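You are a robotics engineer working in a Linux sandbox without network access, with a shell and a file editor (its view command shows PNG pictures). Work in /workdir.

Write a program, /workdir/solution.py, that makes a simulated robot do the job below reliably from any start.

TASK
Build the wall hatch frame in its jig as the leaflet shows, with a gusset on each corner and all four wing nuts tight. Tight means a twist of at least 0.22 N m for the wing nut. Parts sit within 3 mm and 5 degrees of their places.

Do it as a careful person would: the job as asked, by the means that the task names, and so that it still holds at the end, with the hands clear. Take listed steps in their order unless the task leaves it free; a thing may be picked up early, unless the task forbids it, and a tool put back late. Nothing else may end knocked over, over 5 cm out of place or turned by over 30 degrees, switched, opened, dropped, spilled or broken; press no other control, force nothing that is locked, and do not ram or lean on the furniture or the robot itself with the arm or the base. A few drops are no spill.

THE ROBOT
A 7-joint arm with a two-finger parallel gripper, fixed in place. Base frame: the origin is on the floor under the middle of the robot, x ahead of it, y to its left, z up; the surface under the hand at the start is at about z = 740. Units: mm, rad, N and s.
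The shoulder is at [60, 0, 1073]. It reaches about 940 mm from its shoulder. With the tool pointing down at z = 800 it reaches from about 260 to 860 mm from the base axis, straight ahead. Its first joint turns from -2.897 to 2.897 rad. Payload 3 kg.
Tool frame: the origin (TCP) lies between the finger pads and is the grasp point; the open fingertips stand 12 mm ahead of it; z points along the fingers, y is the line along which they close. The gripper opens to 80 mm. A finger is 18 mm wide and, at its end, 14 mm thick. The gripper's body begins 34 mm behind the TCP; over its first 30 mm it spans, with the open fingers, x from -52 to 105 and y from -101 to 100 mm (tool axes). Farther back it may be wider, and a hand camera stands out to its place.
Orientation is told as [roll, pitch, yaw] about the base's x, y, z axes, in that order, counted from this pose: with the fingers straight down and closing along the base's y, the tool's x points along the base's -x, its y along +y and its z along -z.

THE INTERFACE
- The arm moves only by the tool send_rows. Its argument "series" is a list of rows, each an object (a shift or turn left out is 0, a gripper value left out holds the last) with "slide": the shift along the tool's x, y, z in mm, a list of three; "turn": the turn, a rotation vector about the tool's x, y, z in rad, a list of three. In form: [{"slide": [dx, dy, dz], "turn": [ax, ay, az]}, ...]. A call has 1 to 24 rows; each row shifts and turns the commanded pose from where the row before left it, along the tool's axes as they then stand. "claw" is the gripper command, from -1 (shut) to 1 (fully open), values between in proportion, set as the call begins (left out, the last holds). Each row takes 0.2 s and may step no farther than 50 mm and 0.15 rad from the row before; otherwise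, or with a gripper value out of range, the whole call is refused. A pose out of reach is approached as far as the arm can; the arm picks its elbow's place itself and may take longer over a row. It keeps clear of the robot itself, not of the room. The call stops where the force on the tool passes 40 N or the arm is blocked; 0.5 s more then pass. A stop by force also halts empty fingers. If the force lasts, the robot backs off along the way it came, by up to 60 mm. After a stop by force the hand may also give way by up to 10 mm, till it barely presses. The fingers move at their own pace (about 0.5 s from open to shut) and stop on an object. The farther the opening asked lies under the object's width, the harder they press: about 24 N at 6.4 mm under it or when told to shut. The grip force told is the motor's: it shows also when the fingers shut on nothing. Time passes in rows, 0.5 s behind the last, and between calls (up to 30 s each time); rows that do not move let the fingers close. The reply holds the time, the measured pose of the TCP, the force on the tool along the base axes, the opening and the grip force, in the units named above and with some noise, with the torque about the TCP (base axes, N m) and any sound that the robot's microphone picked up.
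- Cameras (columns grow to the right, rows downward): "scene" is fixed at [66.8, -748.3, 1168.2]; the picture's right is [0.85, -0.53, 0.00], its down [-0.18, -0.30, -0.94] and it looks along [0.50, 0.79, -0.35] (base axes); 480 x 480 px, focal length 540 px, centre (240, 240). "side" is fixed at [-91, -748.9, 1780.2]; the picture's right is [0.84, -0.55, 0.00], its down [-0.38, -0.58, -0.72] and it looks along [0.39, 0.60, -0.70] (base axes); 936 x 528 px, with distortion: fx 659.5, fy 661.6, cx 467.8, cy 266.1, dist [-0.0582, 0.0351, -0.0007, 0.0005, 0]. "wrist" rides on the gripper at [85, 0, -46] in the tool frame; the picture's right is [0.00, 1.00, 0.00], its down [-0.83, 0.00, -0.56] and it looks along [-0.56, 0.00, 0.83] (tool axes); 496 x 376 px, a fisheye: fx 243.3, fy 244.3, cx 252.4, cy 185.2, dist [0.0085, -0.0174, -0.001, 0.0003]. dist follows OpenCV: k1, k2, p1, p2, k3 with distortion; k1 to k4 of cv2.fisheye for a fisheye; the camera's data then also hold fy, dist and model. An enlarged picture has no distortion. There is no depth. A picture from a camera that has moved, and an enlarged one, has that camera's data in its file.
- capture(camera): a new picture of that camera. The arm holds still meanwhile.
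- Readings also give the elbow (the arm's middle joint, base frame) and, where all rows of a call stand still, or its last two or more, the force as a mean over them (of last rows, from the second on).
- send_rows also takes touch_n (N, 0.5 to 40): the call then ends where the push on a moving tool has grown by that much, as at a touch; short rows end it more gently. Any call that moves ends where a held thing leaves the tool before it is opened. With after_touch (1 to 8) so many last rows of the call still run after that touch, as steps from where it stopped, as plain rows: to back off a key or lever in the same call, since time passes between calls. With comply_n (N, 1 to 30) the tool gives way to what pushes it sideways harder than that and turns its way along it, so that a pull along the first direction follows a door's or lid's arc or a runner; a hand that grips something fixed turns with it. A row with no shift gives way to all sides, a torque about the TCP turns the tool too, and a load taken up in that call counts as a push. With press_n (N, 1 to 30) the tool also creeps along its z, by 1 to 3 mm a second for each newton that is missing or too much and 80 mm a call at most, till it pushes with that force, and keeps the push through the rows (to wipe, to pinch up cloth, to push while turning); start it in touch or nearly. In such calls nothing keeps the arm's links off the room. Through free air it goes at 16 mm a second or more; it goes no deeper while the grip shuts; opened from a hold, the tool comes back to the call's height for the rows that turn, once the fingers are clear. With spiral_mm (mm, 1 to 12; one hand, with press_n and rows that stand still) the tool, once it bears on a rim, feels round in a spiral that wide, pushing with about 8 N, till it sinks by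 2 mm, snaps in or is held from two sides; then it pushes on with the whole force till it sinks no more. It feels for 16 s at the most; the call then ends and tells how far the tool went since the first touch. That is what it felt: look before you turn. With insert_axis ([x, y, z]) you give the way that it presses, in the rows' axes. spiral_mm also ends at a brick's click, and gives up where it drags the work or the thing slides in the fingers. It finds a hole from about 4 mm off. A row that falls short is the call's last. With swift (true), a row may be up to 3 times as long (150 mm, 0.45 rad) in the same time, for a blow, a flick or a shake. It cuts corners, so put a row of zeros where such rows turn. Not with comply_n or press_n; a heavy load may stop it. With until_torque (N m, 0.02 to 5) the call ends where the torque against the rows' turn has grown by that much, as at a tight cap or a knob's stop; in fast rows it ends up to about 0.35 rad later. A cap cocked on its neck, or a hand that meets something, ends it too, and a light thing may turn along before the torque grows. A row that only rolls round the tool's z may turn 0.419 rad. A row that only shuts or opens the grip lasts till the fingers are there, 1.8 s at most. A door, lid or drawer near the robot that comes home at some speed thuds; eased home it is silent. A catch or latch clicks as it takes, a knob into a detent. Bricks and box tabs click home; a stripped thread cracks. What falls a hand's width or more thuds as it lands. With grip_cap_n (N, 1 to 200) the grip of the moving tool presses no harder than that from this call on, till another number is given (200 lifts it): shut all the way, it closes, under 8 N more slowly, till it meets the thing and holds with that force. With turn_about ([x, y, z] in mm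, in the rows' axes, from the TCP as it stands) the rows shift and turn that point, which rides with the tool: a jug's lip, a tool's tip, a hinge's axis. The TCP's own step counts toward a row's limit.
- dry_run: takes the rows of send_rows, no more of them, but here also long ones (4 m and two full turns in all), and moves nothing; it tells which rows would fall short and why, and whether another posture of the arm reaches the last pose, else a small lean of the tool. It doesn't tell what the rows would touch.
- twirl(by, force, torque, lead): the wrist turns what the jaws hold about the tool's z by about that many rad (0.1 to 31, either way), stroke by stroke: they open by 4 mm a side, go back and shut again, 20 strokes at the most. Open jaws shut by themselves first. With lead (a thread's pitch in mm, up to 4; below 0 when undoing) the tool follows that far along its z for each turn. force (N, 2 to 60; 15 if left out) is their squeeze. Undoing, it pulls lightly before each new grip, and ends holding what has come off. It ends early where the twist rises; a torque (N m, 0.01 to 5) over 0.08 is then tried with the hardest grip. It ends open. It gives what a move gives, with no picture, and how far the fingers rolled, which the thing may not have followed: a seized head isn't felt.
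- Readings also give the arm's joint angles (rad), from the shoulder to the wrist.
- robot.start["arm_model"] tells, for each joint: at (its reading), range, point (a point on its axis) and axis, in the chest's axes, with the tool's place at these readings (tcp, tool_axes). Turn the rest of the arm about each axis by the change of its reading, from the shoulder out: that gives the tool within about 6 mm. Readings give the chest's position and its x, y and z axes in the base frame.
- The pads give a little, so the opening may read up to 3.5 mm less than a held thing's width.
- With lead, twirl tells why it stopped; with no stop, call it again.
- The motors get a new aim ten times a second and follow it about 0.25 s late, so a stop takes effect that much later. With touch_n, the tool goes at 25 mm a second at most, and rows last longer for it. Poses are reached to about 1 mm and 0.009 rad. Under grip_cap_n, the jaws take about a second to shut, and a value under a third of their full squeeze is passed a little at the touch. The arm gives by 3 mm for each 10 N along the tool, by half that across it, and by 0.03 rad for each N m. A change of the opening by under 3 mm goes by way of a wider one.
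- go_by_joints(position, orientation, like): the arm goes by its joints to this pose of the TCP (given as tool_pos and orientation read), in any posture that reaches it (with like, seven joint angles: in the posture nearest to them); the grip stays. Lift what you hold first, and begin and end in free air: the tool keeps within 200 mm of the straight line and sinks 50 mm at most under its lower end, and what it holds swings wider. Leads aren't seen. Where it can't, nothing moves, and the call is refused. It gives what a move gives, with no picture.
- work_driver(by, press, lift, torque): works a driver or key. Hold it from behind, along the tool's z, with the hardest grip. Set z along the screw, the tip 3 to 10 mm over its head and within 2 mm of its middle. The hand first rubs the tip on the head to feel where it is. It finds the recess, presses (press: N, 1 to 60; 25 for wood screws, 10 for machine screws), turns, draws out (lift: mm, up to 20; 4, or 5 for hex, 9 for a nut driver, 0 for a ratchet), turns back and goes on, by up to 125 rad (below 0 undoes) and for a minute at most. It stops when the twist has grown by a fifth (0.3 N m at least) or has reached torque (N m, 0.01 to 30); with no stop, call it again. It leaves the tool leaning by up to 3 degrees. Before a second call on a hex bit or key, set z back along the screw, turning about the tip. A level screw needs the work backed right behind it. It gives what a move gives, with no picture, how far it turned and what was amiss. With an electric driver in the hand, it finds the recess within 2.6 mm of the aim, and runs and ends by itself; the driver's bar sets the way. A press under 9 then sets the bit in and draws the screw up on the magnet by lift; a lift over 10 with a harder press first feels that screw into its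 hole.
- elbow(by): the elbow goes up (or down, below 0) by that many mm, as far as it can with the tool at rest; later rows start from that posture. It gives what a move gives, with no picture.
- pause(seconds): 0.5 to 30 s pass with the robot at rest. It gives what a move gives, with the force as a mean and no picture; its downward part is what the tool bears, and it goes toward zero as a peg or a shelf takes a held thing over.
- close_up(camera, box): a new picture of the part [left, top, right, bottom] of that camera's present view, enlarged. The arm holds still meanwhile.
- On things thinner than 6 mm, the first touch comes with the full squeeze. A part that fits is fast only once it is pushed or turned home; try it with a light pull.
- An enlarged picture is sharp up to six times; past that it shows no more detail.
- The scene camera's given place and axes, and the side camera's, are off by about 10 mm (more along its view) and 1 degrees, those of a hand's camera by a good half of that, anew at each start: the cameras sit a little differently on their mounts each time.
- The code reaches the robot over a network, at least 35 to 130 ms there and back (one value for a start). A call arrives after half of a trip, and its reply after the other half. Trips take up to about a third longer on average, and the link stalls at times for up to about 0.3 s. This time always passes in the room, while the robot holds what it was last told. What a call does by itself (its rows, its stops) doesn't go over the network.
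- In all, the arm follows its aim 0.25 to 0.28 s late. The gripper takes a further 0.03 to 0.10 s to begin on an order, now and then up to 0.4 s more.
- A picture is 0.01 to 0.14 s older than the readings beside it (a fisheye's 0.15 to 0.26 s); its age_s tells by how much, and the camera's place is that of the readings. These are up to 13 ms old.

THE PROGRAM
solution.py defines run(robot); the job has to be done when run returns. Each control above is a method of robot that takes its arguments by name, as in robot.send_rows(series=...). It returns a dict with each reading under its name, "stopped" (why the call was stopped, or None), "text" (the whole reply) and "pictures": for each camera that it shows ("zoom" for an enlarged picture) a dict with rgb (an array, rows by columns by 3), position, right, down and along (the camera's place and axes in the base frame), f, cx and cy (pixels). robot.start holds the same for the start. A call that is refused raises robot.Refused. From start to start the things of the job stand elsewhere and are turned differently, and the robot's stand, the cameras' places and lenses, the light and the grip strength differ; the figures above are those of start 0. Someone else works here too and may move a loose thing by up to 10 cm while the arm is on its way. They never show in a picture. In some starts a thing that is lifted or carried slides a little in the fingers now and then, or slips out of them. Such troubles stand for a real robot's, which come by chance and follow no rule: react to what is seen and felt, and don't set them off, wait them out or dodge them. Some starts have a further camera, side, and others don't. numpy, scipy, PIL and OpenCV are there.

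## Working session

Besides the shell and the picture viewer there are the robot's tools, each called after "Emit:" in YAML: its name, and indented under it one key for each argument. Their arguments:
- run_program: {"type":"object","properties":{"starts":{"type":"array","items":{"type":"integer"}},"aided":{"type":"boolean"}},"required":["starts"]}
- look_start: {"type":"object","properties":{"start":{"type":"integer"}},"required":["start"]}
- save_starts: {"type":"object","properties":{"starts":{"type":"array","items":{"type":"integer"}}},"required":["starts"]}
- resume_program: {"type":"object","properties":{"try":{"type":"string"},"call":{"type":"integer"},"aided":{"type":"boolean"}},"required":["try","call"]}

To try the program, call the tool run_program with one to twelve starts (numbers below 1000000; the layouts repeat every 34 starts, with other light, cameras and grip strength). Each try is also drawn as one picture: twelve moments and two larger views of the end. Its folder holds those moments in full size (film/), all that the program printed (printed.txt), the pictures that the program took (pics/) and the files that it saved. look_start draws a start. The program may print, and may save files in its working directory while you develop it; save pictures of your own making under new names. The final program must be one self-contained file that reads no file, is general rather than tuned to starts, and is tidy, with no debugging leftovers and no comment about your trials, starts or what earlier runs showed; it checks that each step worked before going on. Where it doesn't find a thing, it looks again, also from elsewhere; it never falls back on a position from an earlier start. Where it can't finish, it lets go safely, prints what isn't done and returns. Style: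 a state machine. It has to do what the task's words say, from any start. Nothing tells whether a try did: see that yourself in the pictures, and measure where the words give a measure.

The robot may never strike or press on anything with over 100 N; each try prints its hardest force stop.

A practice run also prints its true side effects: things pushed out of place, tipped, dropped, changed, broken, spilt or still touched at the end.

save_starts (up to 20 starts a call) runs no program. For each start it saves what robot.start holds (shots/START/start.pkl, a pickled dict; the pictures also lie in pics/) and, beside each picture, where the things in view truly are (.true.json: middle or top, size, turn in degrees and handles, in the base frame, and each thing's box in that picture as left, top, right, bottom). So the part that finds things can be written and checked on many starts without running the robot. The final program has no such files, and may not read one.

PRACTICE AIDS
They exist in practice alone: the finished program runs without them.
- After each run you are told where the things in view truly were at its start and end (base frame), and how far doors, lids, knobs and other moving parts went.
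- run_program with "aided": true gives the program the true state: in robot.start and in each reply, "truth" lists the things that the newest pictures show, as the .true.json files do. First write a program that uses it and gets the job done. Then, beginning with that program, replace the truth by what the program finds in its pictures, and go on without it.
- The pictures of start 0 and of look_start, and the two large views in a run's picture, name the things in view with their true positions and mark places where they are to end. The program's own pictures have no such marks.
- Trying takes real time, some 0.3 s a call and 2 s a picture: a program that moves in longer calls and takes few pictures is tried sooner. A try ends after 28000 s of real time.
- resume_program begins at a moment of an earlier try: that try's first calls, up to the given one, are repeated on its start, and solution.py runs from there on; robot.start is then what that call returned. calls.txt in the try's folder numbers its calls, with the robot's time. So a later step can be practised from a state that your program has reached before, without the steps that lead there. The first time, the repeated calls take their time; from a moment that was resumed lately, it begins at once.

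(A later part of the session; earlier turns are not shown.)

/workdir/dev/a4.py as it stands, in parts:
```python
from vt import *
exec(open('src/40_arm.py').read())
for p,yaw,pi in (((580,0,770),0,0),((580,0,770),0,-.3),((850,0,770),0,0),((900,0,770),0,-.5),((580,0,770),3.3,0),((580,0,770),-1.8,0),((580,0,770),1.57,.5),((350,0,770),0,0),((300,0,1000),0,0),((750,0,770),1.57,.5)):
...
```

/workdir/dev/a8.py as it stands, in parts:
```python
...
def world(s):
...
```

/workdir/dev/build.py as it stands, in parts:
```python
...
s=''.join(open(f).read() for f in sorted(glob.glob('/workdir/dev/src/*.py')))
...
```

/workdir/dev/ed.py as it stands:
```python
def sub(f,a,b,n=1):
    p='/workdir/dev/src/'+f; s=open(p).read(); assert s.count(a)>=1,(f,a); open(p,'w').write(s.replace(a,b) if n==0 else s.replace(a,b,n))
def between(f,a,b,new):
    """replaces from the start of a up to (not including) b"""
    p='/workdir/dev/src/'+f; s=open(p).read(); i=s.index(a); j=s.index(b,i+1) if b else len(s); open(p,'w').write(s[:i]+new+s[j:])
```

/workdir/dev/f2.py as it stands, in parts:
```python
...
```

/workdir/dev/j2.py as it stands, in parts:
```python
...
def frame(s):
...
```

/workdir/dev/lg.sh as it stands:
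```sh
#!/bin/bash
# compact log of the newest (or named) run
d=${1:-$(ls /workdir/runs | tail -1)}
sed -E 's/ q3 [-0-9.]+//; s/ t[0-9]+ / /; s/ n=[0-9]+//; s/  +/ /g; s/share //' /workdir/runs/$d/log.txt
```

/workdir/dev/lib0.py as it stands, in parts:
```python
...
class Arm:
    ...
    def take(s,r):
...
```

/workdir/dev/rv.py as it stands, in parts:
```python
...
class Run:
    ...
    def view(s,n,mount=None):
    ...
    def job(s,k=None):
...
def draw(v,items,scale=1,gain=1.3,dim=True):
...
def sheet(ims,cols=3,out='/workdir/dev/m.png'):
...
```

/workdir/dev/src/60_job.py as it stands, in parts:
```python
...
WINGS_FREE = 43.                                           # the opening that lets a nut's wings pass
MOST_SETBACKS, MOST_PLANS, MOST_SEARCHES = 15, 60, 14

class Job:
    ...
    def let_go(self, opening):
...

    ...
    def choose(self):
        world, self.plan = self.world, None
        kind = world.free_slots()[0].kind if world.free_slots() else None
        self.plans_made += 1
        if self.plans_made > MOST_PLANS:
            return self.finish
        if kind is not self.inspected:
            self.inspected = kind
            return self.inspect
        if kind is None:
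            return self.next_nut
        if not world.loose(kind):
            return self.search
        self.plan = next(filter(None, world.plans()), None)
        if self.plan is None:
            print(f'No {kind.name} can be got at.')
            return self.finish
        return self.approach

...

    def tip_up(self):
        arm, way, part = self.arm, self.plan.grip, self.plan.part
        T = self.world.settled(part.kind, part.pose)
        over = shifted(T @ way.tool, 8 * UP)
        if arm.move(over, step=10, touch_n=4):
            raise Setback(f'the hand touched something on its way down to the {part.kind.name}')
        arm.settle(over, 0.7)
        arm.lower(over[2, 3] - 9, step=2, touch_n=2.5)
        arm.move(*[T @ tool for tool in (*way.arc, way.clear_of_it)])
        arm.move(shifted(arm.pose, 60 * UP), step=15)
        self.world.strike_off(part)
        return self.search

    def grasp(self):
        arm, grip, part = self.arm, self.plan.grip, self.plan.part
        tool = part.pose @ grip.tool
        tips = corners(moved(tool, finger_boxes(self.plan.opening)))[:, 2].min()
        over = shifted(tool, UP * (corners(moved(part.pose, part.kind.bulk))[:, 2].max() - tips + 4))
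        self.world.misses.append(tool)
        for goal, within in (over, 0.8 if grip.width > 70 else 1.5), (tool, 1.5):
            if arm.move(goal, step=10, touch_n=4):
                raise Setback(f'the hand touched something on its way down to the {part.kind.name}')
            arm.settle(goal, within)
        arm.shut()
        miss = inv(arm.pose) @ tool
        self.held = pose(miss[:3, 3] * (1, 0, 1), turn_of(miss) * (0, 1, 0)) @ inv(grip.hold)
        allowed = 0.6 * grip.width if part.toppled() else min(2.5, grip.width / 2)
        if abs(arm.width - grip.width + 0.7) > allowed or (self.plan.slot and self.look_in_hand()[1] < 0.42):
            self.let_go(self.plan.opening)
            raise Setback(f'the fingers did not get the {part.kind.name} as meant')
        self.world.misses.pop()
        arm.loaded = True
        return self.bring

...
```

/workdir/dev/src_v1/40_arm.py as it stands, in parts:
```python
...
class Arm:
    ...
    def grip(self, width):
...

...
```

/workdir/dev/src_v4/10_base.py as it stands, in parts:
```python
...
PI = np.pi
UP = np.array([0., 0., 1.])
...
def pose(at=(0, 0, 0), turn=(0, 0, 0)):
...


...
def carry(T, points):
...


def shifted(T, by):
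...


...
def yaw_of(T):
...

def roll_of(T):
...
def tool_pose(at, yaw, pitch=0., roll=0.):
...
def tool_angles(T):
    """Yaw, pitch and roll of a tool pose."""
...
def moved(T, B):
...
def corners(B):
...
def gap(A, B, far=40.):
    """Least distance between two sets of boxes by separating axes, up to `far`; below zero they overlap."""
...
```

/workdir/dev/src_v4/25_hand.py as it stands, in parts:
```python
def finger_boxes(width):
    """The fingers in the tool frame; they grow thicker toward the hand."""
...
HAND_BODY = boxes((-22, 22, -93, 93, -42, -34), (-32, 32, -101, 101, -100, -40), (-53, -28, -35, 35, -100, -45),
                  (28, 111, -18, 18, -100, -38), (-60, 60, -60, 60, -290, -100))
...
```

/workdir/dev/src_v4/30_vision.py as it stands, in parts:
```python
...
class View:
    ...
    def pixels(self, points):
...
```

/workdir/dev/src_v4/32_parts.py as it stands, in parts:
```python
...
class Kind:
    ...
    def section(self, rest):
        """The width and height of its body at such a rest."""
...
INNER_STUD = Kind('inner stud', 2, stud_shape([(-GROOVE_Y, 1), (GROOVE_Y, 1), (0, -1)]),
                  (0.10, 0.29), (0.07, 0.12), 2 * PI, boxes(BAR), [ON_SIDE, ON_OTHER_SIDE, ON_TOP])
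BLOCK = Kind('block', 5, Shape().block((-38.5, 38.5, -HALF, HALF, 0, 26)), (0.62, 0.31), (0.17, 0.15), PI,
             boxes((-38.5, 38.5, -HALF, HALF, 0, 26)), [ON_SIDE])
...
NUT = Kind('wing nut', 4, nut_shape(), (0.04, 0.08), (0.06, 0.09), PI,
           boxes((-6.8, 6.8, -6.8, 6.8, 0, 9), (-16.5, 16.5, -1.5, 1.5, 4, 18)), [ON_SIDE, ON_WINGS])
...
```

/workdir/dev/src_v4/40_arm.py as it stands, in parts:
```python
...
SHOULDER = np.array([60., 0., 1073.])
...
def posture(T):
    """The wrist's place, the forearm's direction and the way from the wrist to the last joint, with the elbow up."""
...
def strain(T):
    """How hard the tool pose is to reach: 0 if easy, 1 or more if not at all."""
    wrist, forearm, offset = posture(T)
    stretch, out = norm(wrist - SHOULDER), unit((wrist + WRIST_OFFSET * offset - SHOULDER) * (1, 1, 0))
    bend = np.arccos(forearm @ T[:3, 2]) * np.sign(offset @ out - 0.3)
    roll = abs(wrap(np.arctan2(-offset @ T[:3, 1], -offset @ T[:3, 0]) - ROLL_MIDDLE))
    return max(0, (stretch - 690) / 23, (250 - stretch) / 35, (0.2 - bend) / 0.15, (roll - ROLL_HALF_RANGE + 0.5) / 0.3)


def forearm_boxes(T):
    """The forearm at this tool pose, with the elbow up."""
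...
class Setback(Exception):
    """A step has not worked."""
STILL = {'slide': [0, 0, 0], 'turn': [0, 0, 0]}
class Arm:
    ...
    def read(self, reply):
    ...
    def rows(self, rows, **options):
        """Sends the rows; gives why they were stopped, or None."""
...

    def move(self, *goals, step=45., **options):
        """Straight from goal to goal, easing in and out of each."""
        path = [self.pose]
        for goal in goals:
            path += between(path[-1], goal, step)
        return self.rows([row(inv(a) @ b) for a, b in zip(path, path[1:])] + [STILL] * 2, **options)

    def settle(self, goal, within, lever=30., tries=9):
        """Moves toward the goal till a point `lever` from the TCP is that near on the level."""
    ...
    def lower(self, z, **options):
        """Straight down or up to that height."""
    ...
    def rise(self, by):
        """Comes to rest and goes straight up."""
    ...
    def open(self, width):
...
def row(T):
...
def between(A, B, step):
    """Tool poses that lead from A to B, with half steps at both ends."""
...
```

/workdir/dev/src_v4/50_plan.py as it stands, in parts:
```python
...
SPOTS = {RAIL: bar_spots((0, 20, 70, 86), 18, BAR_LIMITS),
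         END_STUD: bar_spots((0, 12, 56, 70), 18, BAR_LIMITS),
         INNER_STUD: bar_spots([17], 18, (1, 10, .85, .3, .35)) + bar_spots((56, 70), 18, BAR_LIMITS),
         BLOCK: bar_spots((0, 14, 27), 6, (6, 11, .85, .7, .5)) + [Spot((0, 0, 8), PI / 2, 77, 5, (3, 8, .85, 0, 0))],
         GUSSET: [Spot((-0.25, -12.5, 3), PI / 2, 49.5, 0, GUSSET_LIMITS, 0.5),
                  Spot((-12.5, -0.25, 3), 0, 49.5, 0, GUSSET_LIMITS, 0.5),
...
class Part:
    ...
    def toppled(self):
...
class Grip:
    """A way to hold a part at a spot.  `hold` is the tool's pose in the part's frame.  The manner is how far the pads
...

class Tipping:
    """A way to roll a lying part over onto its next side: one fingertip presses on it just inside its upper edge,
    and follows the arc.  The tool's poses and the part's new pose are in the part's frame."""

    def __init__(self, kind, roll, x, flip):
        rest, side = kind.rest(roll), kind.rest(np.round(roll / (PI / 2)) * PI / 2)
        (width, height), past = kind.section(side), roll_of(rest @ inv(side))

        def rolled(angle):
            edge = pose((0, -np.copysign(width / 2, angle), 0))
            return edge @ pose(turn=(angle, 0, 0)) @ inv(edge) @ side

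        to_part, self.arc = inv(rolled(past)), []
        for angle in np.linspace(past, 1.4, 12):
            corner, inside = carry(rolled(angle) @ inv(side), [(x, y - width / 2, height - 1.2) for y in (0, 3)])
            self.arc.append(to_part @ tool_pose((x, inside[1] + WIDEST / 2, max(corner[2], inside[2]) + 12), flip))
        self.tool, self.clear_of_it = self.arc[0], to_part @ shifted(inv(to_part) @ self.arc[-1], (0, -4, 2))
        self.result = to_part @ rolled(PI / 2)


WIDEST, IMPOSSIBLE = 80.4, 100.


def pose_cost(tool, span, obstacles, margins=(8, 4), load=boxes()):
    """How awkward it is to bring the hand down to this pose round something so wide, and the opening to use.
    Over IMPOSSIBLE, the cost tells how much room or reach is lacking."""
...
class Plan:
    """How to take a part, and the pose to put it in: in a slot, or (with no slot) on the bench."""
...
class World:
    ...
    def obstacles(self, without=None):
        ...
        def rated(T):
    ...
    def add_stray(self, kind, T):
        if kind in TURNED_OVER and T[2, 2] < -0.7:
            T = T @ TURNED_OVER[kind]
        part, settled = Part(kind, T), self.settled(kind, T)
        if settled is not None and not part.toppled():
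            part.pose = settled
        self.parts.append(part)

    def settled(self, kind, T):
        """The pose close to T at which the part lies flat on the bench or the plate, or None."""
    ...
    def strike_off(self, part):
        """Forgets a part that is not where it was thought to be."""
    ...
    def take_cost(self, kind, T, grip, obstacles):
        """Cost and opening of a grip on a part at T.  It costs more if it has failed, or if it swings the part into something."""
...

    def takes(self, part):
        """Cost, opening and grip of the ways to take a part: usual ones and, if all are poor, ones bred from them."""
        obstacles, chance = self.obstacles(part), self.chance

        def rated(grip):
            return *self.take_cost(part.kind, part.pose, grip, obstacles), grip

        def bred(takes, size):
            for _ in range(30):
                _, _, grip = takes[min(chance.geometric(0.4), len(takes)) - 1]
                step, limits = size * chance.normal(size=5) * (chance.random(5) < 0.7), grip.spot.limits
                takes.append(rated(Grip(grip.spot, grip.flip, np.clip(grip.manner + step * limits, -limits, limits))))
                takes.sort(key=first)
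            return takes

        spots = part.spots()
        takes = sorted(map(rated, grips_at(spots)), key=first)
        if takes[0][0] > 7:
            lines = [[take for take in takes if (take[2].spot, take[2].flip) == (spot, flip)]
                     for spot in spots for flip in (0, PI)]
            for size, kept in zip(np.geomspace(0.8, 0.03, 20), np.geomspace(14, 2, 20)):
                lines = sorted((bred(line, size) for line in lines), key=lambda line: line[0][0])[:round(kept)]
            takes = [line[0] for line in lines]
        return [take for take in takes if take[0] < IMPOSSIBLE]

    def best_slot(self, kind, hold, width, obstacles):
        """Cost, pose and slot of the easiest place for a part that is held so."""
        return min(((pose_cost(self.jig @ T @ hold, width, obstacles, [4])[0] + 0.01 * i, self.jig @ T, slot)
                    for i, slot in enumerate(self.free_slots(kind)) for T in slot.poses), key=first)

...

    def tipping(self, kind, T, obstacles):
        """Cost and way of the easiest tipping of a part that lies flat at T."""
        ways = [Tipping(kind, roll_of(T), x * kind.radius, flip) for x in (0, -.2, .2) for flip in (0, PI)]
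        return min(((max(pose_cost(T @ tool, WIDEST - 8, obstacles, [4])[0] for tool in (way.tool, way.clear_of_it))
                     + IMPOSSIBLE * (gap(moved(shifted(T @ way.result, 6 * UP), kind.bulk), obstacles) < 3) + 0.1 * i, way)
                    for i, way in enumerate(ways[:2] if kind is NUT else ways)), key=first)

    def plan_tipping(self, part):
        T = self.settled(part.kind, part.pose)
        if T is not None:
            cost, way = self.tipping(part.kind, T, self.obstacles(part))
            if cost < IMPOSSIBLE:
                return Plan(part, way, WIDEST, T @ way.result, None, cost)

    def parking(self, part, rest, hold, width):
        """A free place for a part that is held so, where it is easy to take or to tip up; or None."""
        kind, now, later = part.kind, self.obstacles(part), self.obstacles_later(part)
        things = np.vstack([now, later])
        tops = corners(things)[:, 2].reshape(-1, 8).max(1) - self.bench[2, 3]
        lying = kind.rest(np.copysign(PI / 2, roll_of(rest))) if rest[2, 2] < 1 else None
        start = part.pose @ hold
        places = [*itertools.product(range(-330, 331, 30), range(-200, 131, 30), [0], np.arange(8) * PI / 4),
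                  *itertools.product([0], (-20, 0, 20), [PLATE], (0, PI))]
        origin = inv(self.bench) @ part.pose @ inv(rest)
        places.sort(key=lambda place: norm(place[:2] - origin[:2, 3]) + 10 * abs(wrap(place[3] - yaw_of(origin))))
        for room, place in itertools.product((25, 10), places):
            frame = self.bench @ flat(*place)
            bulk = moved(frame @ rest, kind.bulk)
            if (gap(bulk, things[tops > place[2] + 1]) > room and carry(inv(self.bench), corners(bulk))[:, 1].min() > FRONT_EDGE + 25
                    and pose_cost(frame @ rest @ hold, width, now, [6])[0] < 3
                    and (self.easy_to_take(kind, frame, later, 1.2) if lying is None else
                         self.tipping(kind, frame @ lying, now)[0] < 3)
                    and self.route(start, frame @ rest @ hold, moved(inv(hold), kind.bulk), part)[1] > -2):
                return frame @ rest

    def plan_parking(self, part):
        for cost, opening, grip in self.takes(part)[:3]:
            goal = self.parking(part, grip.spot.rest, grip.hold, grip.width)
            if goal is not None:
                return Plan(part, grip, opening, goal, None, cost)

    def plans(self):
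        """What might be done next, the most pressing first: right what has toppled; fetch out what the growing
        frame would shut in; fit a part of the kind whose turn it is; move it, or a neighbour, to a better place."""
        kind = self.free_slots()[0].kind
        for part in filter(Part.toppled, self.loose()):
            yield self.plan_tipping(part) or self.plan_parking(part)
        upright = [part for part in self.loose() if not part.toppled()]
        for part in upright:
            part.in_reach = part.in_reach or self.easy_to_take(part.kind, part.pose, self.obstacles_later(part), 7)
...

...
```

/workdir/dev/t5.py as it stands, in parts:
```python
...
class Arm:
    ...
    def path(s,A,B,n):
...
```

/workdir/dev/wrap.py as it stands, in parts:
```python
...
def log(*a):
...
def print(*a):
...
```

Emit:
resume_program:
  try: "026_start16"
  call: 96

```text
start 16: the program ran to its end; ended at 250 s after 20 calls; force stops 0; side effects: none; picture: runs/037_start16/film.png
truly, at the start (base frame, mm): notched rail middle [572.0, 306.0, 768.0], turned -1.0 degrees; drilled end stud middle [631.0, 393.0, 759.0], turned 0.0 degrees; grooved inner stud middle [735.0, -217.0, 759.0], turned -173.0 degrees; notched rail middle [576.0, 346.0, 768.0], turned -1.0 degrees; drilled end stud middle [663.0, 466.0, 759.0], turned -15.0 degrees; grooved inner stud middle [677.0, -105.0, 759.0], turned -148.0 degrees; short blocking piece middle [496.0, -151.0, 753.0], turned 83.0 degrees; short blocking piece middle [394.0, -282.0, 753.0], turned 130.0 degrees; short blocking piece middle [794.0, -298.0, 753.0], turned -162.0 degrees; short blocking piece middle [524.0, -277.0, 753.0], turned 179.0 degrees; short blocking piece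 middle [688.0, -287.0, 753.0], turned 11.0 degrees; corner gusset middle [391.0, 241.0, 746.0], turned 166.0 degrees; corner gusset middle [417.0, 150.0, 746.0], turned -34.0 degrees; corner gusset middle [431.0, 63.0, 746.0], turned 100.0 degrees; corner gusset middle [398.0, -93.0, 746.0], turned 162.0 degrees; wing nut middle [455.0, 408.0, 749.0], turned 151.0 degrees
truly, at the end (base frame, mm): notched rail middle [618.0, 97.0, 780.0], turned 90.0 degrees; drilled end stud middle [631.0, 393.0, 759.0], turned 0.0 degrees; grooved inner stud middle [735.0, -217.0, 759.0], turned -173.0 degrees; notched rail middle [575.0, 349.0, 768.0], turned 0.0 degrees; drilled end stud middle [663.0, 466.0, 759.0], turned -15.0 degrees; grooved inner stud middle [677.0, -105.0, 759.0], turned -148.0 degrees; short blocking piece middle [496.0, -151.0, 753.0], turned 83.0 degrees; short blocking piece middle [394.0, -282.0, 753.0], turned 130.0 degrees; short blocking piece middle [794.0, -298.0, 753.0], turned -162.0 degrees; short blocking piece middle [524.0, -277.0, 753.0], turned 179.0 degrees; short blocking piece middle [688.0, -287.0, 753.0], turned 11.0 degrees; corner gusset middle [391.0, 241.0, 746.0], turned 166.0 degrees; corner gusset middle [417.0, 150.0, 746.0], turned -34.0 degrees; corner gusset middle [431.0, 63.0, 746.0], turned 100.0 degrees; corner gusset middle [398.0, -93.0, 746.0], turned 162.0 degrees; wing nut middle [455.0, 408.0, 749.0], turned 151.0 degrees
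calls 116 real 25
```

```bash
cd /workdir/dev; export OMP_NUM_THREADS=1 OPENBLAS_NUM_THREADS=1; ./lg.sh | cut -c1-170; python3 f2.py
```

```text
 97 claw=0.002 [-1.1 -9.1 53.8] o[-.283 -.007 -3.132] F[-.2 -.0 -.0] M[.02 .02 .02] w39.9 
 98 touch_n=4 [-3.0 -8.9 31.6] o[-.278 .000 -3.131] F[.1 .0 .5] M[.01 -.01 -.06] w39.9 
 99 [-1.0 -9.2 32.6] o[-.277 .000 -3.139] F[-.3 .2 .2] M[.02 .01 .01] w39.9 
 100 touch_n=2.5 [-.5 -9.0 25.7] o[-.277 .000 -3.139] F[-.3 .2 -.1] M[.00 .01 .01] w39.9 row 7: TOUCH 
 101 [-.6 -8.8 25.4] o[-.281 .000 -3.140] F[-1.3 -.4 3.9] M[.01 -.10 -.01] w39.9 
 103 [-1.0 -3.2 25.4] o[-.283 .000 -3.141] F[-.5 -.8 3.5] M[.03 -.10 .00] w39.9 
 105 [-1.0 1.9 24.1] o[-.281 .000 -3.140] F[.7 -.1 3.2] M[.01 -.10 -.02] w40.4 
 107 [-.7 9.8 27.7] o[-.278 .000 -3.139] F[-.2 .1 -.3] M[.00 .01 -.01] w39.7 
 109 [-.7 20.3 35.2] o[-.278 .000 -3.139] F[-.3 -.4 .0] M[.02 -.02 -.01] w39.7 
 111 [-1.2 30.5 43.7] o[-.278 .000 -3.139] F[-.1 -.0 -.1] M[-.01 .01 -.02] w39.7 
 113 [-.7 39.7 51.8] o[-.278 .000 -3.139] F[.2 -.1 -.0] M[.00 .01 .00] w39.7 
 115 [-1.4 40.3 112.1] o[-.278 .000 -3.139] F[.3 .1 -.2] M[-.02 .02 .00] w39.7 
102 share 0.90 theta -0 pivot [-0.   0.3] tip [ 4.9 19.4] on part [4.9 0.1]
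104 share 0.63 theta 5 pivot [-0.9  3.8] tip [-0.7 19.5] on part [ 1.5 -3.4]
106 share 0.80 theta 29 pivot [ 0.1 -0.7] tip [-6.  18.2] on part [3.9 0.4]
108 share 0.80 theta 31 pivot [-5.  -0.7] tip [-13.6  21.6] on part [4.  4.6]
110 share 0.86 theta 46 pivot [-9.5 -1. ] tip [-24.1  29.1] on part [11.5 12.4]
112 share 0.84 theta 90 pivot [-9.2 -0. ] tip [-34.3  37.6] on part [37.6  6.1]
114 share 0.88 theta 90 pivot [-9.2  0.1] tip [-43.5  45.7] on part [45.7 15.1]
116 share 0.86 theta 90 pivot [-9.2  0.2] tip [-44.1 106. ] on part [106.   15.5]
```

```bash
cd /workdir/dev; python3 - <<'E'
from ed import *
between('50_plan.py','class Tipping:','WIDEST, IMPOSSIBLE','''class Tipping:
    """A way to roll a lying part over onto its next side.  One fingertip presses on it just inside its upper edge
    and drags that along its arc, which lifts the far edge; the other finger then carries the far edge up and over.
    The tool's poses and the part's new pose are in the part's frame."""

    def __init__(self, kind, roll, x, flip):
        rest, side = kind.rest(roll), kind.rest(np.round(roll / (PI / 2)) * PI / 2)
        (width, height), past = kind.section(side), roll_of(rest @ inv(side))
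        inside = min(5, width / 3)
        self.opening = np.hypot(width - inside, height) + 2
        lean = np.arcsin(min(15, height - 4) / (self.opening + 14))
        hand = pose(turn=(-lean, 0, 0)) @ tool_pose((x, self.opening / 2, 12), flip)

        def rolled(angle):
            edge = pose((0, -np.copysign(width / 2, angle), 0))
            return edge @ pose(turn=(angle, 0, 0)) @ inv(edge)

        tips = [carry(rolled(angle), (0, inside - width / 2, height)) for angle in np.linspace(past, 0.65, 8)]
        tips += [tips[-1] + share * width * np.array([0, -0.95, 0.8]) for share in np.linspace(0.1, 1, 11)]
        to_part = inv(rolled(past) @ side)
        self.path = [to_part @ shifted(hand, tip) for tip in tips]
        self.tool, self.result = self.path[0], to_part @ shifted(rolled(PI / 2), (0, -width / 3, 0)) @ side


''')
between('50_plan.py','    def tipping(self','    def parking(','''    def tipping(self, kind, T, obstacles):
        """Cost and way of the easiest tipping of a part that lies flat at T."""
        places = (-15, 15) if kind is INNER_STUD else [0]              # beside the middle groove
        ways = [Tipping(kind, roll_of(T), x, flip) for x in places for flip in (0, PI)]
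        return min(((max(pose_cost(T @ tool, way.opening - 8, obstacles, [4])[0] for tool in way.path[::6])
                     + IMPOSSIBLE * (gap(moved(shifted(T @ way.result, 6 * UP), kind.bulk), obstacles) < 3), way)
                    for way in ways), key=first)

    def plan_tipping(self, part):
        T = self.settled(part.kind, part.pose)
        if T is not None:
            cost, way = self.tipping(part.kind, T, self.obstacles(part))
            if cost < IMPOSSIBLE:
                return Plan(part, way, way.opening, T @ way.result, None, cost)

''')
between('60_job.py','    def tip_up(self)','    def grasp(','''    def tip_up(self):
        arm, way, part = self.arm, self.plan.grip, self.plan.part
        over = shifted(self.world.settled(part.kind, part.pose) @ way.tool, 8 * UP)
        if arm.move(over, step=10, touch_n=4):
            raise Setback(f'the hand touched something on its way down to the {part.kind.name}')
        arm.settle(over, 0.7)
        arm.lower(over[2, 3] - 10, step=2, touch_n=2.5)
        arm.lower(arm.pose[2, 3] - 2.5)
        arm.follow(way.path)
        arm.rise(50)
        self.world.strike_off(part)
        return self.search

''')
sub('40_arm.py','''    def move(self, *goals''','''    def follow(self, path, **options):
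        """Makes the steps of that path from where the tool is told to be."""
        return self.rows([row(inv(a) @ b) for a, b in zip(path, path[1:])] + [STILL] * 2, **options)

    def move(self, *goals''')
sub('40_arm.py','''        return self.rows([row(inv(a) @ b) for a, b in zip(path, path[1:])] + [STILL] * 2, **options)

    def settle''','''        return self.follow(path, **options)

    def settle''')
E
grep -n "stray\|PRINT\|INJ\|approach\|hand " ../runs/026_start10/log.txt | cut -c1-200 | head -40; grep -h "stray" ../runs/02[569]*/log.txt | awk '$NF!=""' | grep -v "m0\.[0-3]" | awk '{print $2,$3,$(NF-4),$(NF-3),$(NF-1)}' | sort | uniq -c | sort -k2 | head -70
```

```text
26:3: approach @28 rail [-202.7 -75.8 -12.0] -> [.0 90.5 .0] fit grip [.0 .0 30.0] w19 [.00 .00 .00 .00 .00] open 35 cost 1.2
34:   hand 0.87 moved [-.06 .00 .00] [.000 -.001 .000] view 35
38:   INJECTED rail [-195.1 -69.8 96.5]
41:PRINT bring: the part has slipped out of the fingers
57:   stray rail [-206 -83 8] y-1.39 p0.00 r0.67 m0.62 odd v59
60:9: approach @63 rail [-194.8 -81.0 -6.6] -> [.0 -8.1 5.9] PARK grip [20.0 5.6 26.0] w39 [.00 6.00 .00 .00 .00] open 47 cost 3.9
88:   stray rail [1 -20 19] y3.14 p0.00 r-0.01 m0.67 flat v93
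91:15: approach @97 rail [.9 -19.8 .0] -> [.0 90.5 .0] fit grip [.0 .0 30.0] w19 [.00 .00 .00 .00 .00] open 35 cost 1.0
98:   hand 0.91 moved [.08 .00 .01] [.000 .000 -.000] view 103
103:   hand 0.90 moved [.02 .00 .00] [.000 .000 .000] view 106
117:23: approach @115 rail [-257.6 -43.0 -12.0] -> [.0 -90.5 .0] fit grip [.0 .0 30.0] w19 [.00 .00 .00 .00 .00] open 35 cost 2.0
124:   hand 0.87 moved [-.02 .00 .01] [.000 -.001 -.000] view 121
128:   hand 0.89 moved [-.10 .00 .00] [.000 .001 -.000] view 123
151:34: approach @140 end stud [-303.1 48.4 -12.0] -> [-130.5 .0 .0] fit grip [.0 .0 30.0] w19 [.00 .00 .00 .00 .00] open 35 cost 1.0
158:   hand 0.89 moved [-.26 -.00 .00] [-.000 -.001 -.000] view 146
163:   hand 0.98 moved [-.07 .00 .00] [.000 -.001 .000] view 149
182:43: approach @160 end stud [-376.5 67.3 -12.0] -> [130.5 .0 .0] fit grip [54.5 .0 31.9] w19 [.00 .00 -.25 .00 .00] open 35 cost 6.1
190:   hand 0.85 moved [.14 -.00 .00] [-.000 .000 -.000] view 167
194:   INJECTED end stud [-315.1 112.8 98.1]
197:PRINT bring: the part has slipped out of the fingers
213:   stray end stud [-320 60 8] y1.15 p0.00 r0.01 m0.64 flat v191
216:49: approach @195 end stud [-320.0 60.4 -12.0] -> [130.5 .0 .0] fit grip [.0 .0 30.0] w19 [.00 .00 .00 .00 .00] open 35 cost 1.0
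224:   hand 0.90 moved [-.44 .00 .00] [.000 -.002 -.000] view 202
228:   hand 0.97 moved [.00 .00 .00] [.000 -.000 -.000] view 204
259:61: approach @224 inner stud [192.5 9.8 -12.0] -> [-43.5 .0 .0] fit grip [-17.0 .0 30.0] w19 [.00 .00 .00 .00 .00] open 35 cost 1.9
266:   hand 0.86 moved [.57 .00 .01] [.000 -.001 -.000] view 230
271:   hand 0.94 moved [-.23 -.00 -.00] [-.000 -.002 .000] view 233
296:70: approach @250 inner stud [188.7 229.9 -12.0] -> [43.5 .0 .0] fit grip [17.0 .0 30.0] w19 [.00 .00 .00 -.60 .00] open 54 cost 6.6
304:PRINT grasp: the fingers did not get the inner stud as meant
321:   stray inner stud [189 229 8] y1.15 p0.00 r0.02 m0.57 flat v277
324:75: approach @281 inner stud [189.1 229.0 -12.0] -> [43.5 .0 .0] fit grip [-18.5 .0 31.9] w19 [.00 .00 -.25 .60 .00] open 54 cost 6.7
332:PRINT grasp: the fingers did not get the inner stud as meant
348:   stray inner stud [186 230 7] y1.18 p-0.00 r0.01 m0.62 flat v307
351:80: approach @311 inner stud [185.8 230.3 -12.0] -> [43.5 .0 .0] fit grip [17.0 .0 30.0] w19 [.00 .00 .00 -.60 .00] open 54 cost 7.1
360:PRINT grasp: the fingers did not get the inner stud as meant
376:   stray inner stud [186 231 7] y1.18 p-0.00 r0.01 m0.61 flat v338
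379:85: approach @342 inner stud [186.0 230.7 -12.0] -> [43.5 .0 .0] fit grip [-56.0 .0 30.0] w19 [.00 .00 .00 .60 .00] open 54 cost 7.3
386:   hand 0.72 moved [-.41 -.00 .00] [-.000 -.001 -.000] view 348
390:   INJECTED inner stud [165.6 88.8 93.3]
393:PRINT bring: the part has slipped out of the fingers
      1 "solution.py", line "solution.py", line in
      1 block [255 p-0.01 r1.55 flat
      1 block [256 p0.00 r-1.55 flat
      1 block [257 p-0.00 r1.59 flat
      1 block [258 p0.01 r1.59 flat
      1 block [259 p-0.01 r-1.59 flat
      1 block [261 p-0.00 r1.55 flat
      2 block [261 p-0.01 r-1.59 flat
      1 block [261 p0.01 r1.62 flat
      1 block [262 p0.00 r1.60 flat
      1 block [262 p0.01 r-1.55 flat
      1 block [264 p-0.00 r1.55 flat
      2 block [264 p0.00 r1.59 flat
      1 block [264 p0.01 r-1.55 flat
      1 block [265 p-0.01 r-1.54 flat
      1 block [266 p0.00 r1.55 flat
      1 block [266 p0.01 r-1.55 flat
      1 block [266 p0.01 r1.59 flat
      1 block [267 p-0.01 r1.55 flat
      1 block [267 p-0.01 r1.59 flat
      1 block [267 p0.01 r1.59 flat
      1 block [268 p-0.00 r-1.60 flat
      1 block [268 p-0.01 r1.54 flat
      1 block [269 p0.00 r-1.59 flat
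      1 block [269 p0.01 r1.62 flat
      1 block [270 p-0.00 r1.55 flat
      1 block [270 p0.01 r-1.55 flat
      1 block [271 p-0.01 r-1.59 flat
      1 block [271 p-0.01 r1.55 flat
      1 block [272 p-0.02 r1.55 flat
      1 block [272 p0.00 r1.55 flat
      1 block [273 p-0.00 r1.54 flat
      1 block [276 p0.00 r1.61 flat
      1 block [278 p0.01 r-1.56 flat
      1 block [280 p0.01 r-1.55 flat
      1 block [281 p-0.00 r-1.59 flat
      1 block [282 p0.01 r-1.50 flat
      1 block [284 p-0.01 r1.55 flat
      1 block [285 p0.01 r1.54 flat
      1 block [286 p-0.01 r-1.51 flat
      1 block [286 p-0.01 r-1.55 flat
      1 block [286 p0.00 r-1.61 flat
      1 block [287 p-0.01 r-1.63 flat
      1 block [287 p0.01 r-1.60 flat
      1 block [287 p0.01 r-1.61 flat
      1 block [287 p0.02 r1.59 flat
      1 block [288 p-0.01 r-1.52 flat
      1 block [288 p-0.02 r-1.55 flat
      1 block [288 p-0.02 r1.60 flat
      1 block [290 p0.02 r-1.55 flat
      1 block [291 p0.03 r-1.59 odd
      1 block [292 p0.01 r-1.55 flat
      1 block [295 p-0.00 r-1.60 flat
      2 block [295 p-0.00 r1.59 flat
      1 block [295 p0.01 r1.54 flat
      1 block [295 p0.01 r1.59 flat
      1 block [295 p0.01 r1.60 flat
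      1 block [296 p-0.00 r1.55 flat
      1 block [296 p-0.01 r-1.59 flat
      1 block [296 p0.01 r1.59 flat
      1 block [298 p0.00 r-1.55 flat
      1 block [300 p0.00 r-1.55 flat
      1 end stud 0.75 flat views
      1 end stud 0.78 flat views
      1 end stud 0.81 flat views
      4 end stud 0.83 flat views
      1 end stud 0.84 flat views
      1 end stud p-0.00 r-0.00 flat
      1 end stud p-0.00 r-0.01 flat
      2 end stud p-0.00 r-0.03 flat
```

```bash
cd /workdir/dev; ./lg.sh 026_start10 | sed -n '393,520p' | grep -v "^ [0-9]* claw=1 \|^ [0-9]* \[" | cut -c1-200 | head -60; sed -n 1,12p <(./lg.sh 029_start21 | grep -n "^[0-9]*: ")
```

```text
PRINT bring: the part has slipped out of the fingers
88: recover @352 
89: search @354 
 stray inner stud [200 153 -3] y1.86 p-0.01 r1.56 m0.62 flat v372
 cpu 71
90: choose @376 
91: approach @376 inner stud [182.2 147.3 -3.5] -> [173.1 144.6 -12.0] TIP grip [20.1 20.3 43.2] w0 [.00] open 80 cost 1.3
 377 claw=1.0 [219.1 178.4 88.5] o[-.010 -.003 1.855] F[.3 -.3 .0] M[.00 -.02 .02] w80.0 
 fit inner stud view 378 0.75 moved [.24 .00 -.12] [-.000 -.002 -.000] at [181.99 147.52 -3.55] 1.854
92: tip_up @378 
 379 touch_n=4 [217.8 178.1 25.5] o[-.010 -.003 1.855] F[.1 .1 -.1] M[-.02 -.01 .04] w80.0 
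 381 touch_n=2.5 [217.5 179.0 18.8] o[.009 .002 1.855] F[-1.2 -.9 1.5] M[.00 .01 .03] w80.0 row 6: TOUCH 
93: search @383 
 stray inner stud [191 150 -3] y1.85 p-0.00 r1.56 m0.62 flat v401
 cpu 68
94: choose @405 
95: approach @405 inner stud [172.8 144.9 -2.7] -> [300.0 21.0 -2.5] PARK grip [17.0 5.3 19.0] w38 [.00 .00 .00 .00 .00] open 54 cost 1.4
 406 claw=0.354 [188.3 167.3 89.4] o[-.002 -.005 1.844] F[.4 -.4 .0] M[.00 -.02 -.01] w53.8 
 fit inner stud view 407 0.86 moved [.87 -.00 .19] [-.000 -.001 -.000] at [172.69 145.78 -2.69] 1.851
96: grasp @407 
 408 touch_n=4 [185.7 166.6 22.9] o[-.002 -.005 1.853] F[.1 .5 -.0] M[.02 .01 .01] w53.8 
 409 touch_n=4 [186.3 166.8 2.7] o[.003 .002 1.853] F[-.1 -.2 .3] M[-.01 -.01 .02] w53.8 
 410 claw=-1 [186.2 166.7 2.6] o[.003 .002 1.853] F[.0 .1 -.1] M[.02 .00 .02] w38.0 
97: bring @410 
98: set_down @411 
 412 touch_n=3 [283.2 40.0 13.0] o[.000 .002 -3.139] F[.2 .2 -.7] M[-.01 -.02 -.03] w38.0 
 413 touch_n=3 [283.8 40.1 3.4] o[.004 .010 -3.141] F[.6 .5 -.4] M[.06 .00 .04] w38.0 row 8: TOUCH 
 414 claw=0.354 [283.8 40.2 3.4] o[.004 .010 -3.141] F[-.1 -.1 -.2] M[-.02 -.02 .02] w54.8 
99: search @415 
 stray inner stud [300 39 -1] y-3.14 p0.00 r1.56 m0.54 flat v433
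 cpu 62
100: choose @437 
101: approach @437 inner stud [299.9 20.0 -1.5] -> [299.9 10.5 -12.0] TIP grip [20.1 20.3 43.2] w0 [.00] open 80 cost 1.2
 438 claw=1.0 [279.4 63.2 87.6] o[.007 -.003 .003] F[.0 .2 -.4] M[-.01 -.03 -.04] w79.8 
 fit inner stud view 439 0.78 moved [.46 -.01 1.83] [-.000 .002 .000] at [299.43 21.79 -1.47] -3.138
102: tip_up @439 
 440 touch_n=4 [279.9 64.3 25.8] o[-.002 -.000 .005] F[.0 .0 .0] M[.01 .03 -.02] w79.8 
 442 touch_n=2.5 [278.7 65.1 19.1] o[-.002 -.000 .005] F[.1 .0 .0] M[.04 .01 .03] w79.6 row 6: TOUCH 
103: search @444 
 stray inner stud [301 33 -4] y3.13 p0.01 r1.54 m0.60 flat v462
 cpu 70
104: choose @466 
105: approach @466 inner stud [301.1 13.8 -4.8] -> [301.0 4.3 -12.0] TIP grip [20.1 20.3 43.2] w0 [.00] open 80 cost 1.2
 467 claw=1.0 [279.6 55.8 88.0] o[.035 -.009 -.008] F[.1 .1 -.2] M[-.01 -.01 .00] w79.5 
 fit inner stud view 468 0.65 moved [-.85 -.02 .25] [-.000 .006 .000] at [301.98 14.06 -4.83] 3.139
106: tip_up @468 
 469 touch_n=4 [282.4 57.6 25.7] o[-.002 -.002 .001] F[.1 -.1 -.1] M[.01 -.02 .01] w79.5 
 470 touch_n=2.5 [282.3 57.5 19.1] o[-.002 -.002 .001] F[-.1 .0 1.2] M[-.02 .04 -.01] w79.5 row 6: TOUCH 
107: search @472 
 stray inner stud [301 24 -3] y3.13 p0.00 r1.55 m0.64 flat v490
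 cpu 69
108: choose @494 
109: approach @494 inner stud [300.7 4.6 -3.6] -> [300.5 -5.0 -12.0] TIP grip [20.1 20.3 43.2] w0 [.00] open 80 cost 2.1
 495 claw=1.0 [280.9 48.0 88.6] o[.021 -.007 -.016] F[.3 .0 -.1] M[-.01 -.01 .02] w79.5 
 fit inner stud view 496 0.69 moved [-.85 -.00 -.07] [-.000 .001 .000] at [301.52 4.47 -3.58] 3.128
110: tip_up @496 
 497 touch_n=4 [282.3 48.1 25.2] o[.004 .002 -.014] F[.1 .2 -.1] M[.02 .00 .01] w79.5 
 498 touch_n=2.5 [281.7 48.3 19.4] o[.004 .002 -.014] F[-.4 -.1 .5] M[.00 .03 .02] w79.2 row 6: TOUCH 
111: search @500 
1:0: find_jig @0 
3:1: survey @2 
25:2: choose @28 
26:3: approach @28 inner stud [-24.4 156.2 -12.0] -> [300.0 -80.0 -12.0] PARK grip [-14.1 .0 32.8] w19 [.00 .00 .50 .60 .00] open 54 cost 6.9
29:4: grasp @30 
35:5: recover @34 
38:6: search @36 
52:7: choose @58 
54:8: approach @58 wing nut [-117.5 -137.0 -12.0] -> [-180.0 -200.0 -12.0] PARK grip [-.0 -4.0 20.0] w33 [4.03 .02 .00 -.05 -.00] open 50 cost 3.1
58:9: grasp @61 
63:10: bring @65 
65:11: set_down @66 
```

```bash
cd /workdir/dev; python3 - <<'E'
from ed import *
sub('50_plan.py','''        part, settled = Part(kind, T), self.settled(kind, T)
        if settled is not None and not part.toppled():
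            part.pose = settled
        self.parts.append(part)
''','''        settled = self.settled(kind, T)
        self.parts.append(Part(kind, T if settled is None else settled))
''')
E
export OMP_NUM_THREADS=1 OPENBLAS_NUM_THREADS=1; cat > f3.py <<'E'
from rv import *
R=Run('029_start21'); W=R.job(2).world; B=inv(W.bench); print('shoulder',carry(B,SHOULDER).round())
for p in W.parts: l=B@p.pose; print(p.kind.name,l[:3,3].round(),round(np.degrees(yaw_of(l))))
ns=[n for n in R.views if n<30]; ims=[]
for n in ns[-3:-1]:
    v=R.view(n); im=draw(v,[(p.kind.shape,p.pose) for p in W.parts],dim=False)
    for b in W.clutter:
        c=v.pixels(corners(b[None]))
        for i in range(8):
            for k in (1,2,4):
                if not i&k and abs(c[[i,i|k]]).max()<3000: cv2.line(im,tuple(c[i].astype(int)),tuple(c[i|k].astype(int)),(0,0,255),1)
    ims.append(im)
sheet(ims,2)
E
python3 f3.py; ls ../runs/029_start21/film ../runs/029_start21/pics | head -30
```

```text
shoulder [  38. -587.  333.]
block [ 290. -187.   -0.] 47
block [214. 132.  -0.] 111
block [421. 202.  -0.] 132
block [298.  77.  -0.] 24
block [331. 154.  -0.] 172
gusset [ -32. -176.   -0.] 9
gusset [-116. -200.    0.] 0
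gusset [ 156. -188.   -0.] -102
gusset [  40. -178.   -0.] 0
end stud [-315.   16.   -0.] 89
end stud [-365.   -2.   -0.] 95
rail [-180.   26.   -0.] 94
rail [-248.   73.   -0.] 100
inner stud [247. -33.  -0.] 39
inner stud [-24. 156.  -0.] -179
wing nut [-269. -194.   -0.] 142
wing nut [ 391. -109.   -0.] 7
wing nut [-118. -137.   -0.] 12
wing nut [ 375. -171.   -0.] 98
../runs/029_start21/film:
00_0s.png
01_25s.png
02_77s.png
03_133s.png
04_182s.png
05_229s.png
06_274s.png
07_342s.png
08_448s.png
09_598s.png
10_746s.png
11_875s.png

../runs/029_start21/pics:
000_scene.json
000_scene.png
000_side.json
000_side.png
000_wrist.json
000_wrist.png
002_zoom.json
002_zoom.png
006_zoom.json
006_zoom.png
009_zoom.json
009_zoom.png
013_zoom.json
013_zoom.png
016_zoom.json
```

View /workdir/dev/m.png

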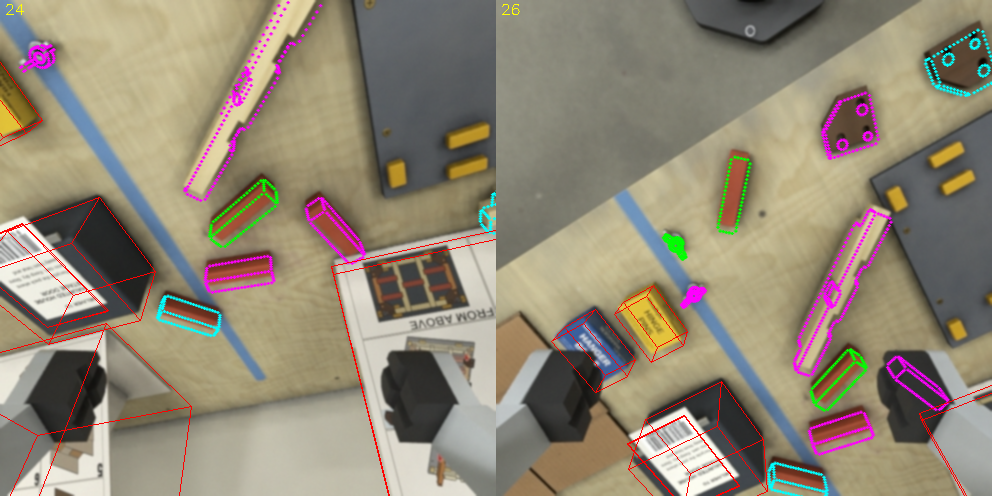

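```bash
cd /workdir/dev; python3 - <<'E'
from ed import *
sub('50_plan.py','''                _, _, grip = takes[min(chance.geometric(0.4), len(takes)) - 1]
                step, limits = size * chance.normal(size=5) * (chance.random(5) < 0.7), grip.spot.limits
                takes.append(rated(Grip(grip.spot, grip.flip, np.clip(grip.manner + step * limits, -limits, limits))))
''','''                grip, one, other = (takes[min(chance.geometric(share), len(takes)) - 1][2] for share in (0.4, 0.12, 0.12))
                limits = grip.spot.limits
                jolt = size * limits * chance.normal(size=5) * (chance.random(5) < 0.5)
                manner = grip.manner + (jolt if chance.random() < 0.4 else (one.manner - other.manner) * chance.uniform(0.4, 1.5))
                takes.append(rated(Grip(grip.spot, grip.flip, np.clip(manner, -limits, limits))))
''')
E
cat > e6.py <<'E'
from a8b import *
R=Run('029_start21'); W=R.job(2).world; B=inv(W.bench)
p=[p for p in W.parts if p.kind is BLOCK and norm(p.pose[:2,3]-SHOULDER[:2])>850][0]
W.parts=[p]; IMPOSSIBLE_=IMPOSSIBLE
import re
src=open('src/50_plan.py').read(); body=src[src.index('    def takes('):src.index('    def best_slot')].replace('if take[0] < IMPOSSIBLE','')
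exec('class X:\n'+body)
for seed in range(3):
    W.chance=np.random.default_rng(seed); t=time.time()
    for c,o,g in X.takes(W,p)[:2]:
        T=p.pose@g.tool; ob=W.obstacles(p)
        print(seed,round(c,1),round(o),g.spot.at,g.spot.width,round(g.flip),g.manner.round(2),'stretch',[round(norm(posture(shifted(T,z*UP))[0]-SHOULDER)) for z in (0,30)],'body',[round(gap(moved(shifted(T,z*UP),HAND_BODY),ob),1) for z in (0,30)],'own',round(gap(moved(T,HAND_BODY),moved(p.pose,p.kind.bulk)),1),'fing',round(gap(moved(T,finger_boxes(o)),ob),1),'fore',round(gap(forearm_boxes(T),ob)),round(time.time()-t))
E
export OMP_NUM_THREADS=1 OPENBLAS_NUM_THREADS=1; python3 e6.py; grep -h "joints allow\|out of reach\|fall short\|fell short" ../runs/02[59]*/log.txt | cut -c1-200 | head -5
```

```text
0 102.9 64 (14, 0, 6) 19 3 [ 6.   11.    0.5  -0.7   0.44] stretch [713, 706] body [np.float64(5.0), np.float64(18.0)] own 30.2 fing 0.8 fore 35 6
0 104.0 62 (0, 0, 6) 19 3 [ 0.01 11.    0.42 -0.64  0.49] stretch [713, 706] body [np.float64(3.8), np.float64(14.4)] own 31.6 fing -0.5 fore 40 6
1 101.8 49 (14, 0, 6) 19 3 [-1.62 11.    0.54 -0.33  0.5 ] stretch [713, 706] body [np.float64(1.3), np.float64(14.8)] own 23.9 fing 2.3 fore 40 6
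1 104.3 61 (0, 0, 6) 19 3 [  5.18 -11.     0.38  -0.62   0.5 ] stretch [713, 706] body [np.float64(1.5), np.float64(11.5)] own 32.2 fing -0.7 fore 40 6
2 102.9 44 (14, 0, 6) 19 3 [ 5.95 11.    0.36 -0.15  0.5 ] stretch [714, 707] body [np.float64(1.5), np.float64(10.9)] own 26.4 fing 3.5 fore 40 6
2 103.2 50 (27, 0, 6) 19 3 [ 5.99 10.97  0.59 -0.39  0.47] stretch [714, 707] body [np.float64(1.6), np.float64(17.5)] own 21.6 fing 2.8 fore 40 6
  273  touch_n=4 n=6 t503 [255.0 209.0 27.5] o[-.003 .751 -1.199] F[1.2 .4 .6] M[-.02 .00 .01] w35.6 q3 1.26  {'out of reach, approached as far as the arm can': 'row 2 (row 2: joint 2, 7 at its end (1
  274  n=3 t504 [254.6 208.2 18.9] o[.005 .745 -1.202] F[.1 .2 -.6] M[.00 -.05 -.07] w35.6 q3 1.25  {'out of reach, approached as far as the arm can': 'row 1 (row 1: joint 2, 7 at its end (1 is at the
  275  n=3 t505 [254.7 208.0 16.4] o[.005 .745 -1.202] F[-.3 .1 .4] M[.01 .00 .02] w35.6 q3 1.25  {'out of reach, approached as far as the arm can': 'row 1 (row 1: joint 2, 7 at its end (1 is at the s
  276  n=3 t506 [254.6 207.1 14.5] o[.005 .745 -1.202] F[.2 -.1 .0] M[.02 -.01 -.02] w35.6 q3 1.24  {'out of reach, approached as far as the arm can': 'row 1 (row 1: joint 2, 7 at its end (1 is at the
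  277  n=3 t506 [254.5 207.1 13.3] o[.005 .745 -1.202] F[-.1 .4 .0] M[.04 .01 -.01] w35.6 q3 1.24  {'out of reach, approached as far as the arm can': 'row 1 (row 1: joint 2, 7 at its end (1 is at the 
```

```bash
cd /workdir/dev; python3 - <<'E'
from ed import *
sub('50_plan.py','''            takes = [line[0] for line in lines]
        return [take for take in takes if take[0] < IMPOSSIBLE]
''','''            takes = [line[0] for line in lines]
        return takes
''')
sub('50_plan.py','''    def plan_parking(self, part):
        for cost, opening, grip in self.takes(part)[:3]:
            goal = self.parking(part, grip.spot.rest, grip.hold, grip.width)
''','''    def plan_parking(self, part, most):
        for cost, opening, grip in self.takes(part)[:3]:
            goal = self.parking(part, grip.spot.rest, grip.hold, grip.width) if cost < most else None
''')
sub('50_plan.py','def plans(self):','def plans(self, most=IMPOSSIBLE):')
sub('50_plan.py','self.plan_parking(part)','self.plan_parking(part, most)',0)
sub('60_job.py','''        self.plan = next(filter(None, world.plans()), None)
''','''        self.plan = next(filter(None, itertools.chain(world.plans(), world.plans(most=IMPOSSIBLE + SPARE_ROOM))), None)
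''')
sub('60_job.py','''MOST_SETBACKS,''','''SPARE_ROOM = 3.5                                           # so much of the margins round the hand is given up at need
MOST_SETBACKS,''')
sub('40_arm.py','(stretch - 690) / 23','(stretch - 690) / 24')
E
cat > x5.py <<'E'
def until(job, state, *names):
    while state and state.__name__ not in names: state = job.step(state)
    return state
def TEST(job):
    W = job.world; B = inv(W.bench)
    def at(x, y): return min(W.parts, key=lambda p: norm((B @ p.pose)[:2, 3] - (x, y)))
    for xy in (331, 154), (421, 202):
        for _ in range(3):
            if norm((B @ at(*xy).pose)[:2, 3] - xy) > 30: break
            job.plan = W.plan_parking(at(*xy), IMPOSSIBLE + SPARE_ROOM)
            if job.plan: until(job, job.approach, 'choose')
            else: log('no plan', xy)
    for xy, turn in ((290, -187), .8), ((-315, 16), .6), ((-118, -137), 1.1):
        part = at(*xy); kind = part.kind
        grip = Grip(SPOTS[NUT][1], 0, (0, 0, .75, 0, 0)) if kind is NUT else Grip(SPOTS[kind][0], 0, (0, 6, 0, 0, 0))
        if kind is NUT:
            grip = min((Grip(SPOTS[NUT][1], f, (0, 0, l, 0, 0)) for f in (0, PI) for l in (.7, -.7)), key=lambda g: W.take_cost(kind, part.pose, g, W.obstacles(part))[0])
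        else:
            grip = min((Grip(s, f, (0, 6, 0, 0, 0)) for f in (0, PI) for s in SPOTS[kind] if s.at[0] == 0 and s.yaw == 0), key=lambda g: W.take_cost(kind, part.pose, g, W.obstacles(part))[0])
        goal = W.parking(part, np.eye(4), grip.hold, grip.width)
        job.plan = Plan(part, grip, grip.width + 14, part.pose if goal is None else goal, None, 0)
        if until(job, job.approach, 'choose', 'set_down').__name__ == 'choose': continue
        arm = job.arm
        if kind is NUT:
            T = arm.pose @ pose(turn=(0, -np.sign(tool_angles(arm.pose)[1]) * turn * np.sign((tool_angles(arm.pose @ pose(turn=(0, .01, 0))) - tool_angles(arm.pose))[1]), 0)); arm.move(T)
        else:
            arm.move(shifted(arm.pose, 25 * UP)); arm.move(arm.pose @ pose(turn=(turn, 0, 0)))
        job.let_go(grip.width + 25); arm.rise(60); W.strike_off(part)
    state = job.search
    while state:
        state = until(job, job.step(state), 'approach', 'finish')
        if state.__name__ == 'finish' or not job.plan.part.toppled(): break
E
python3 build.py -r 029_start21 2 -x x5.py
```

```text
resume 029_start21 call 28 choose
```

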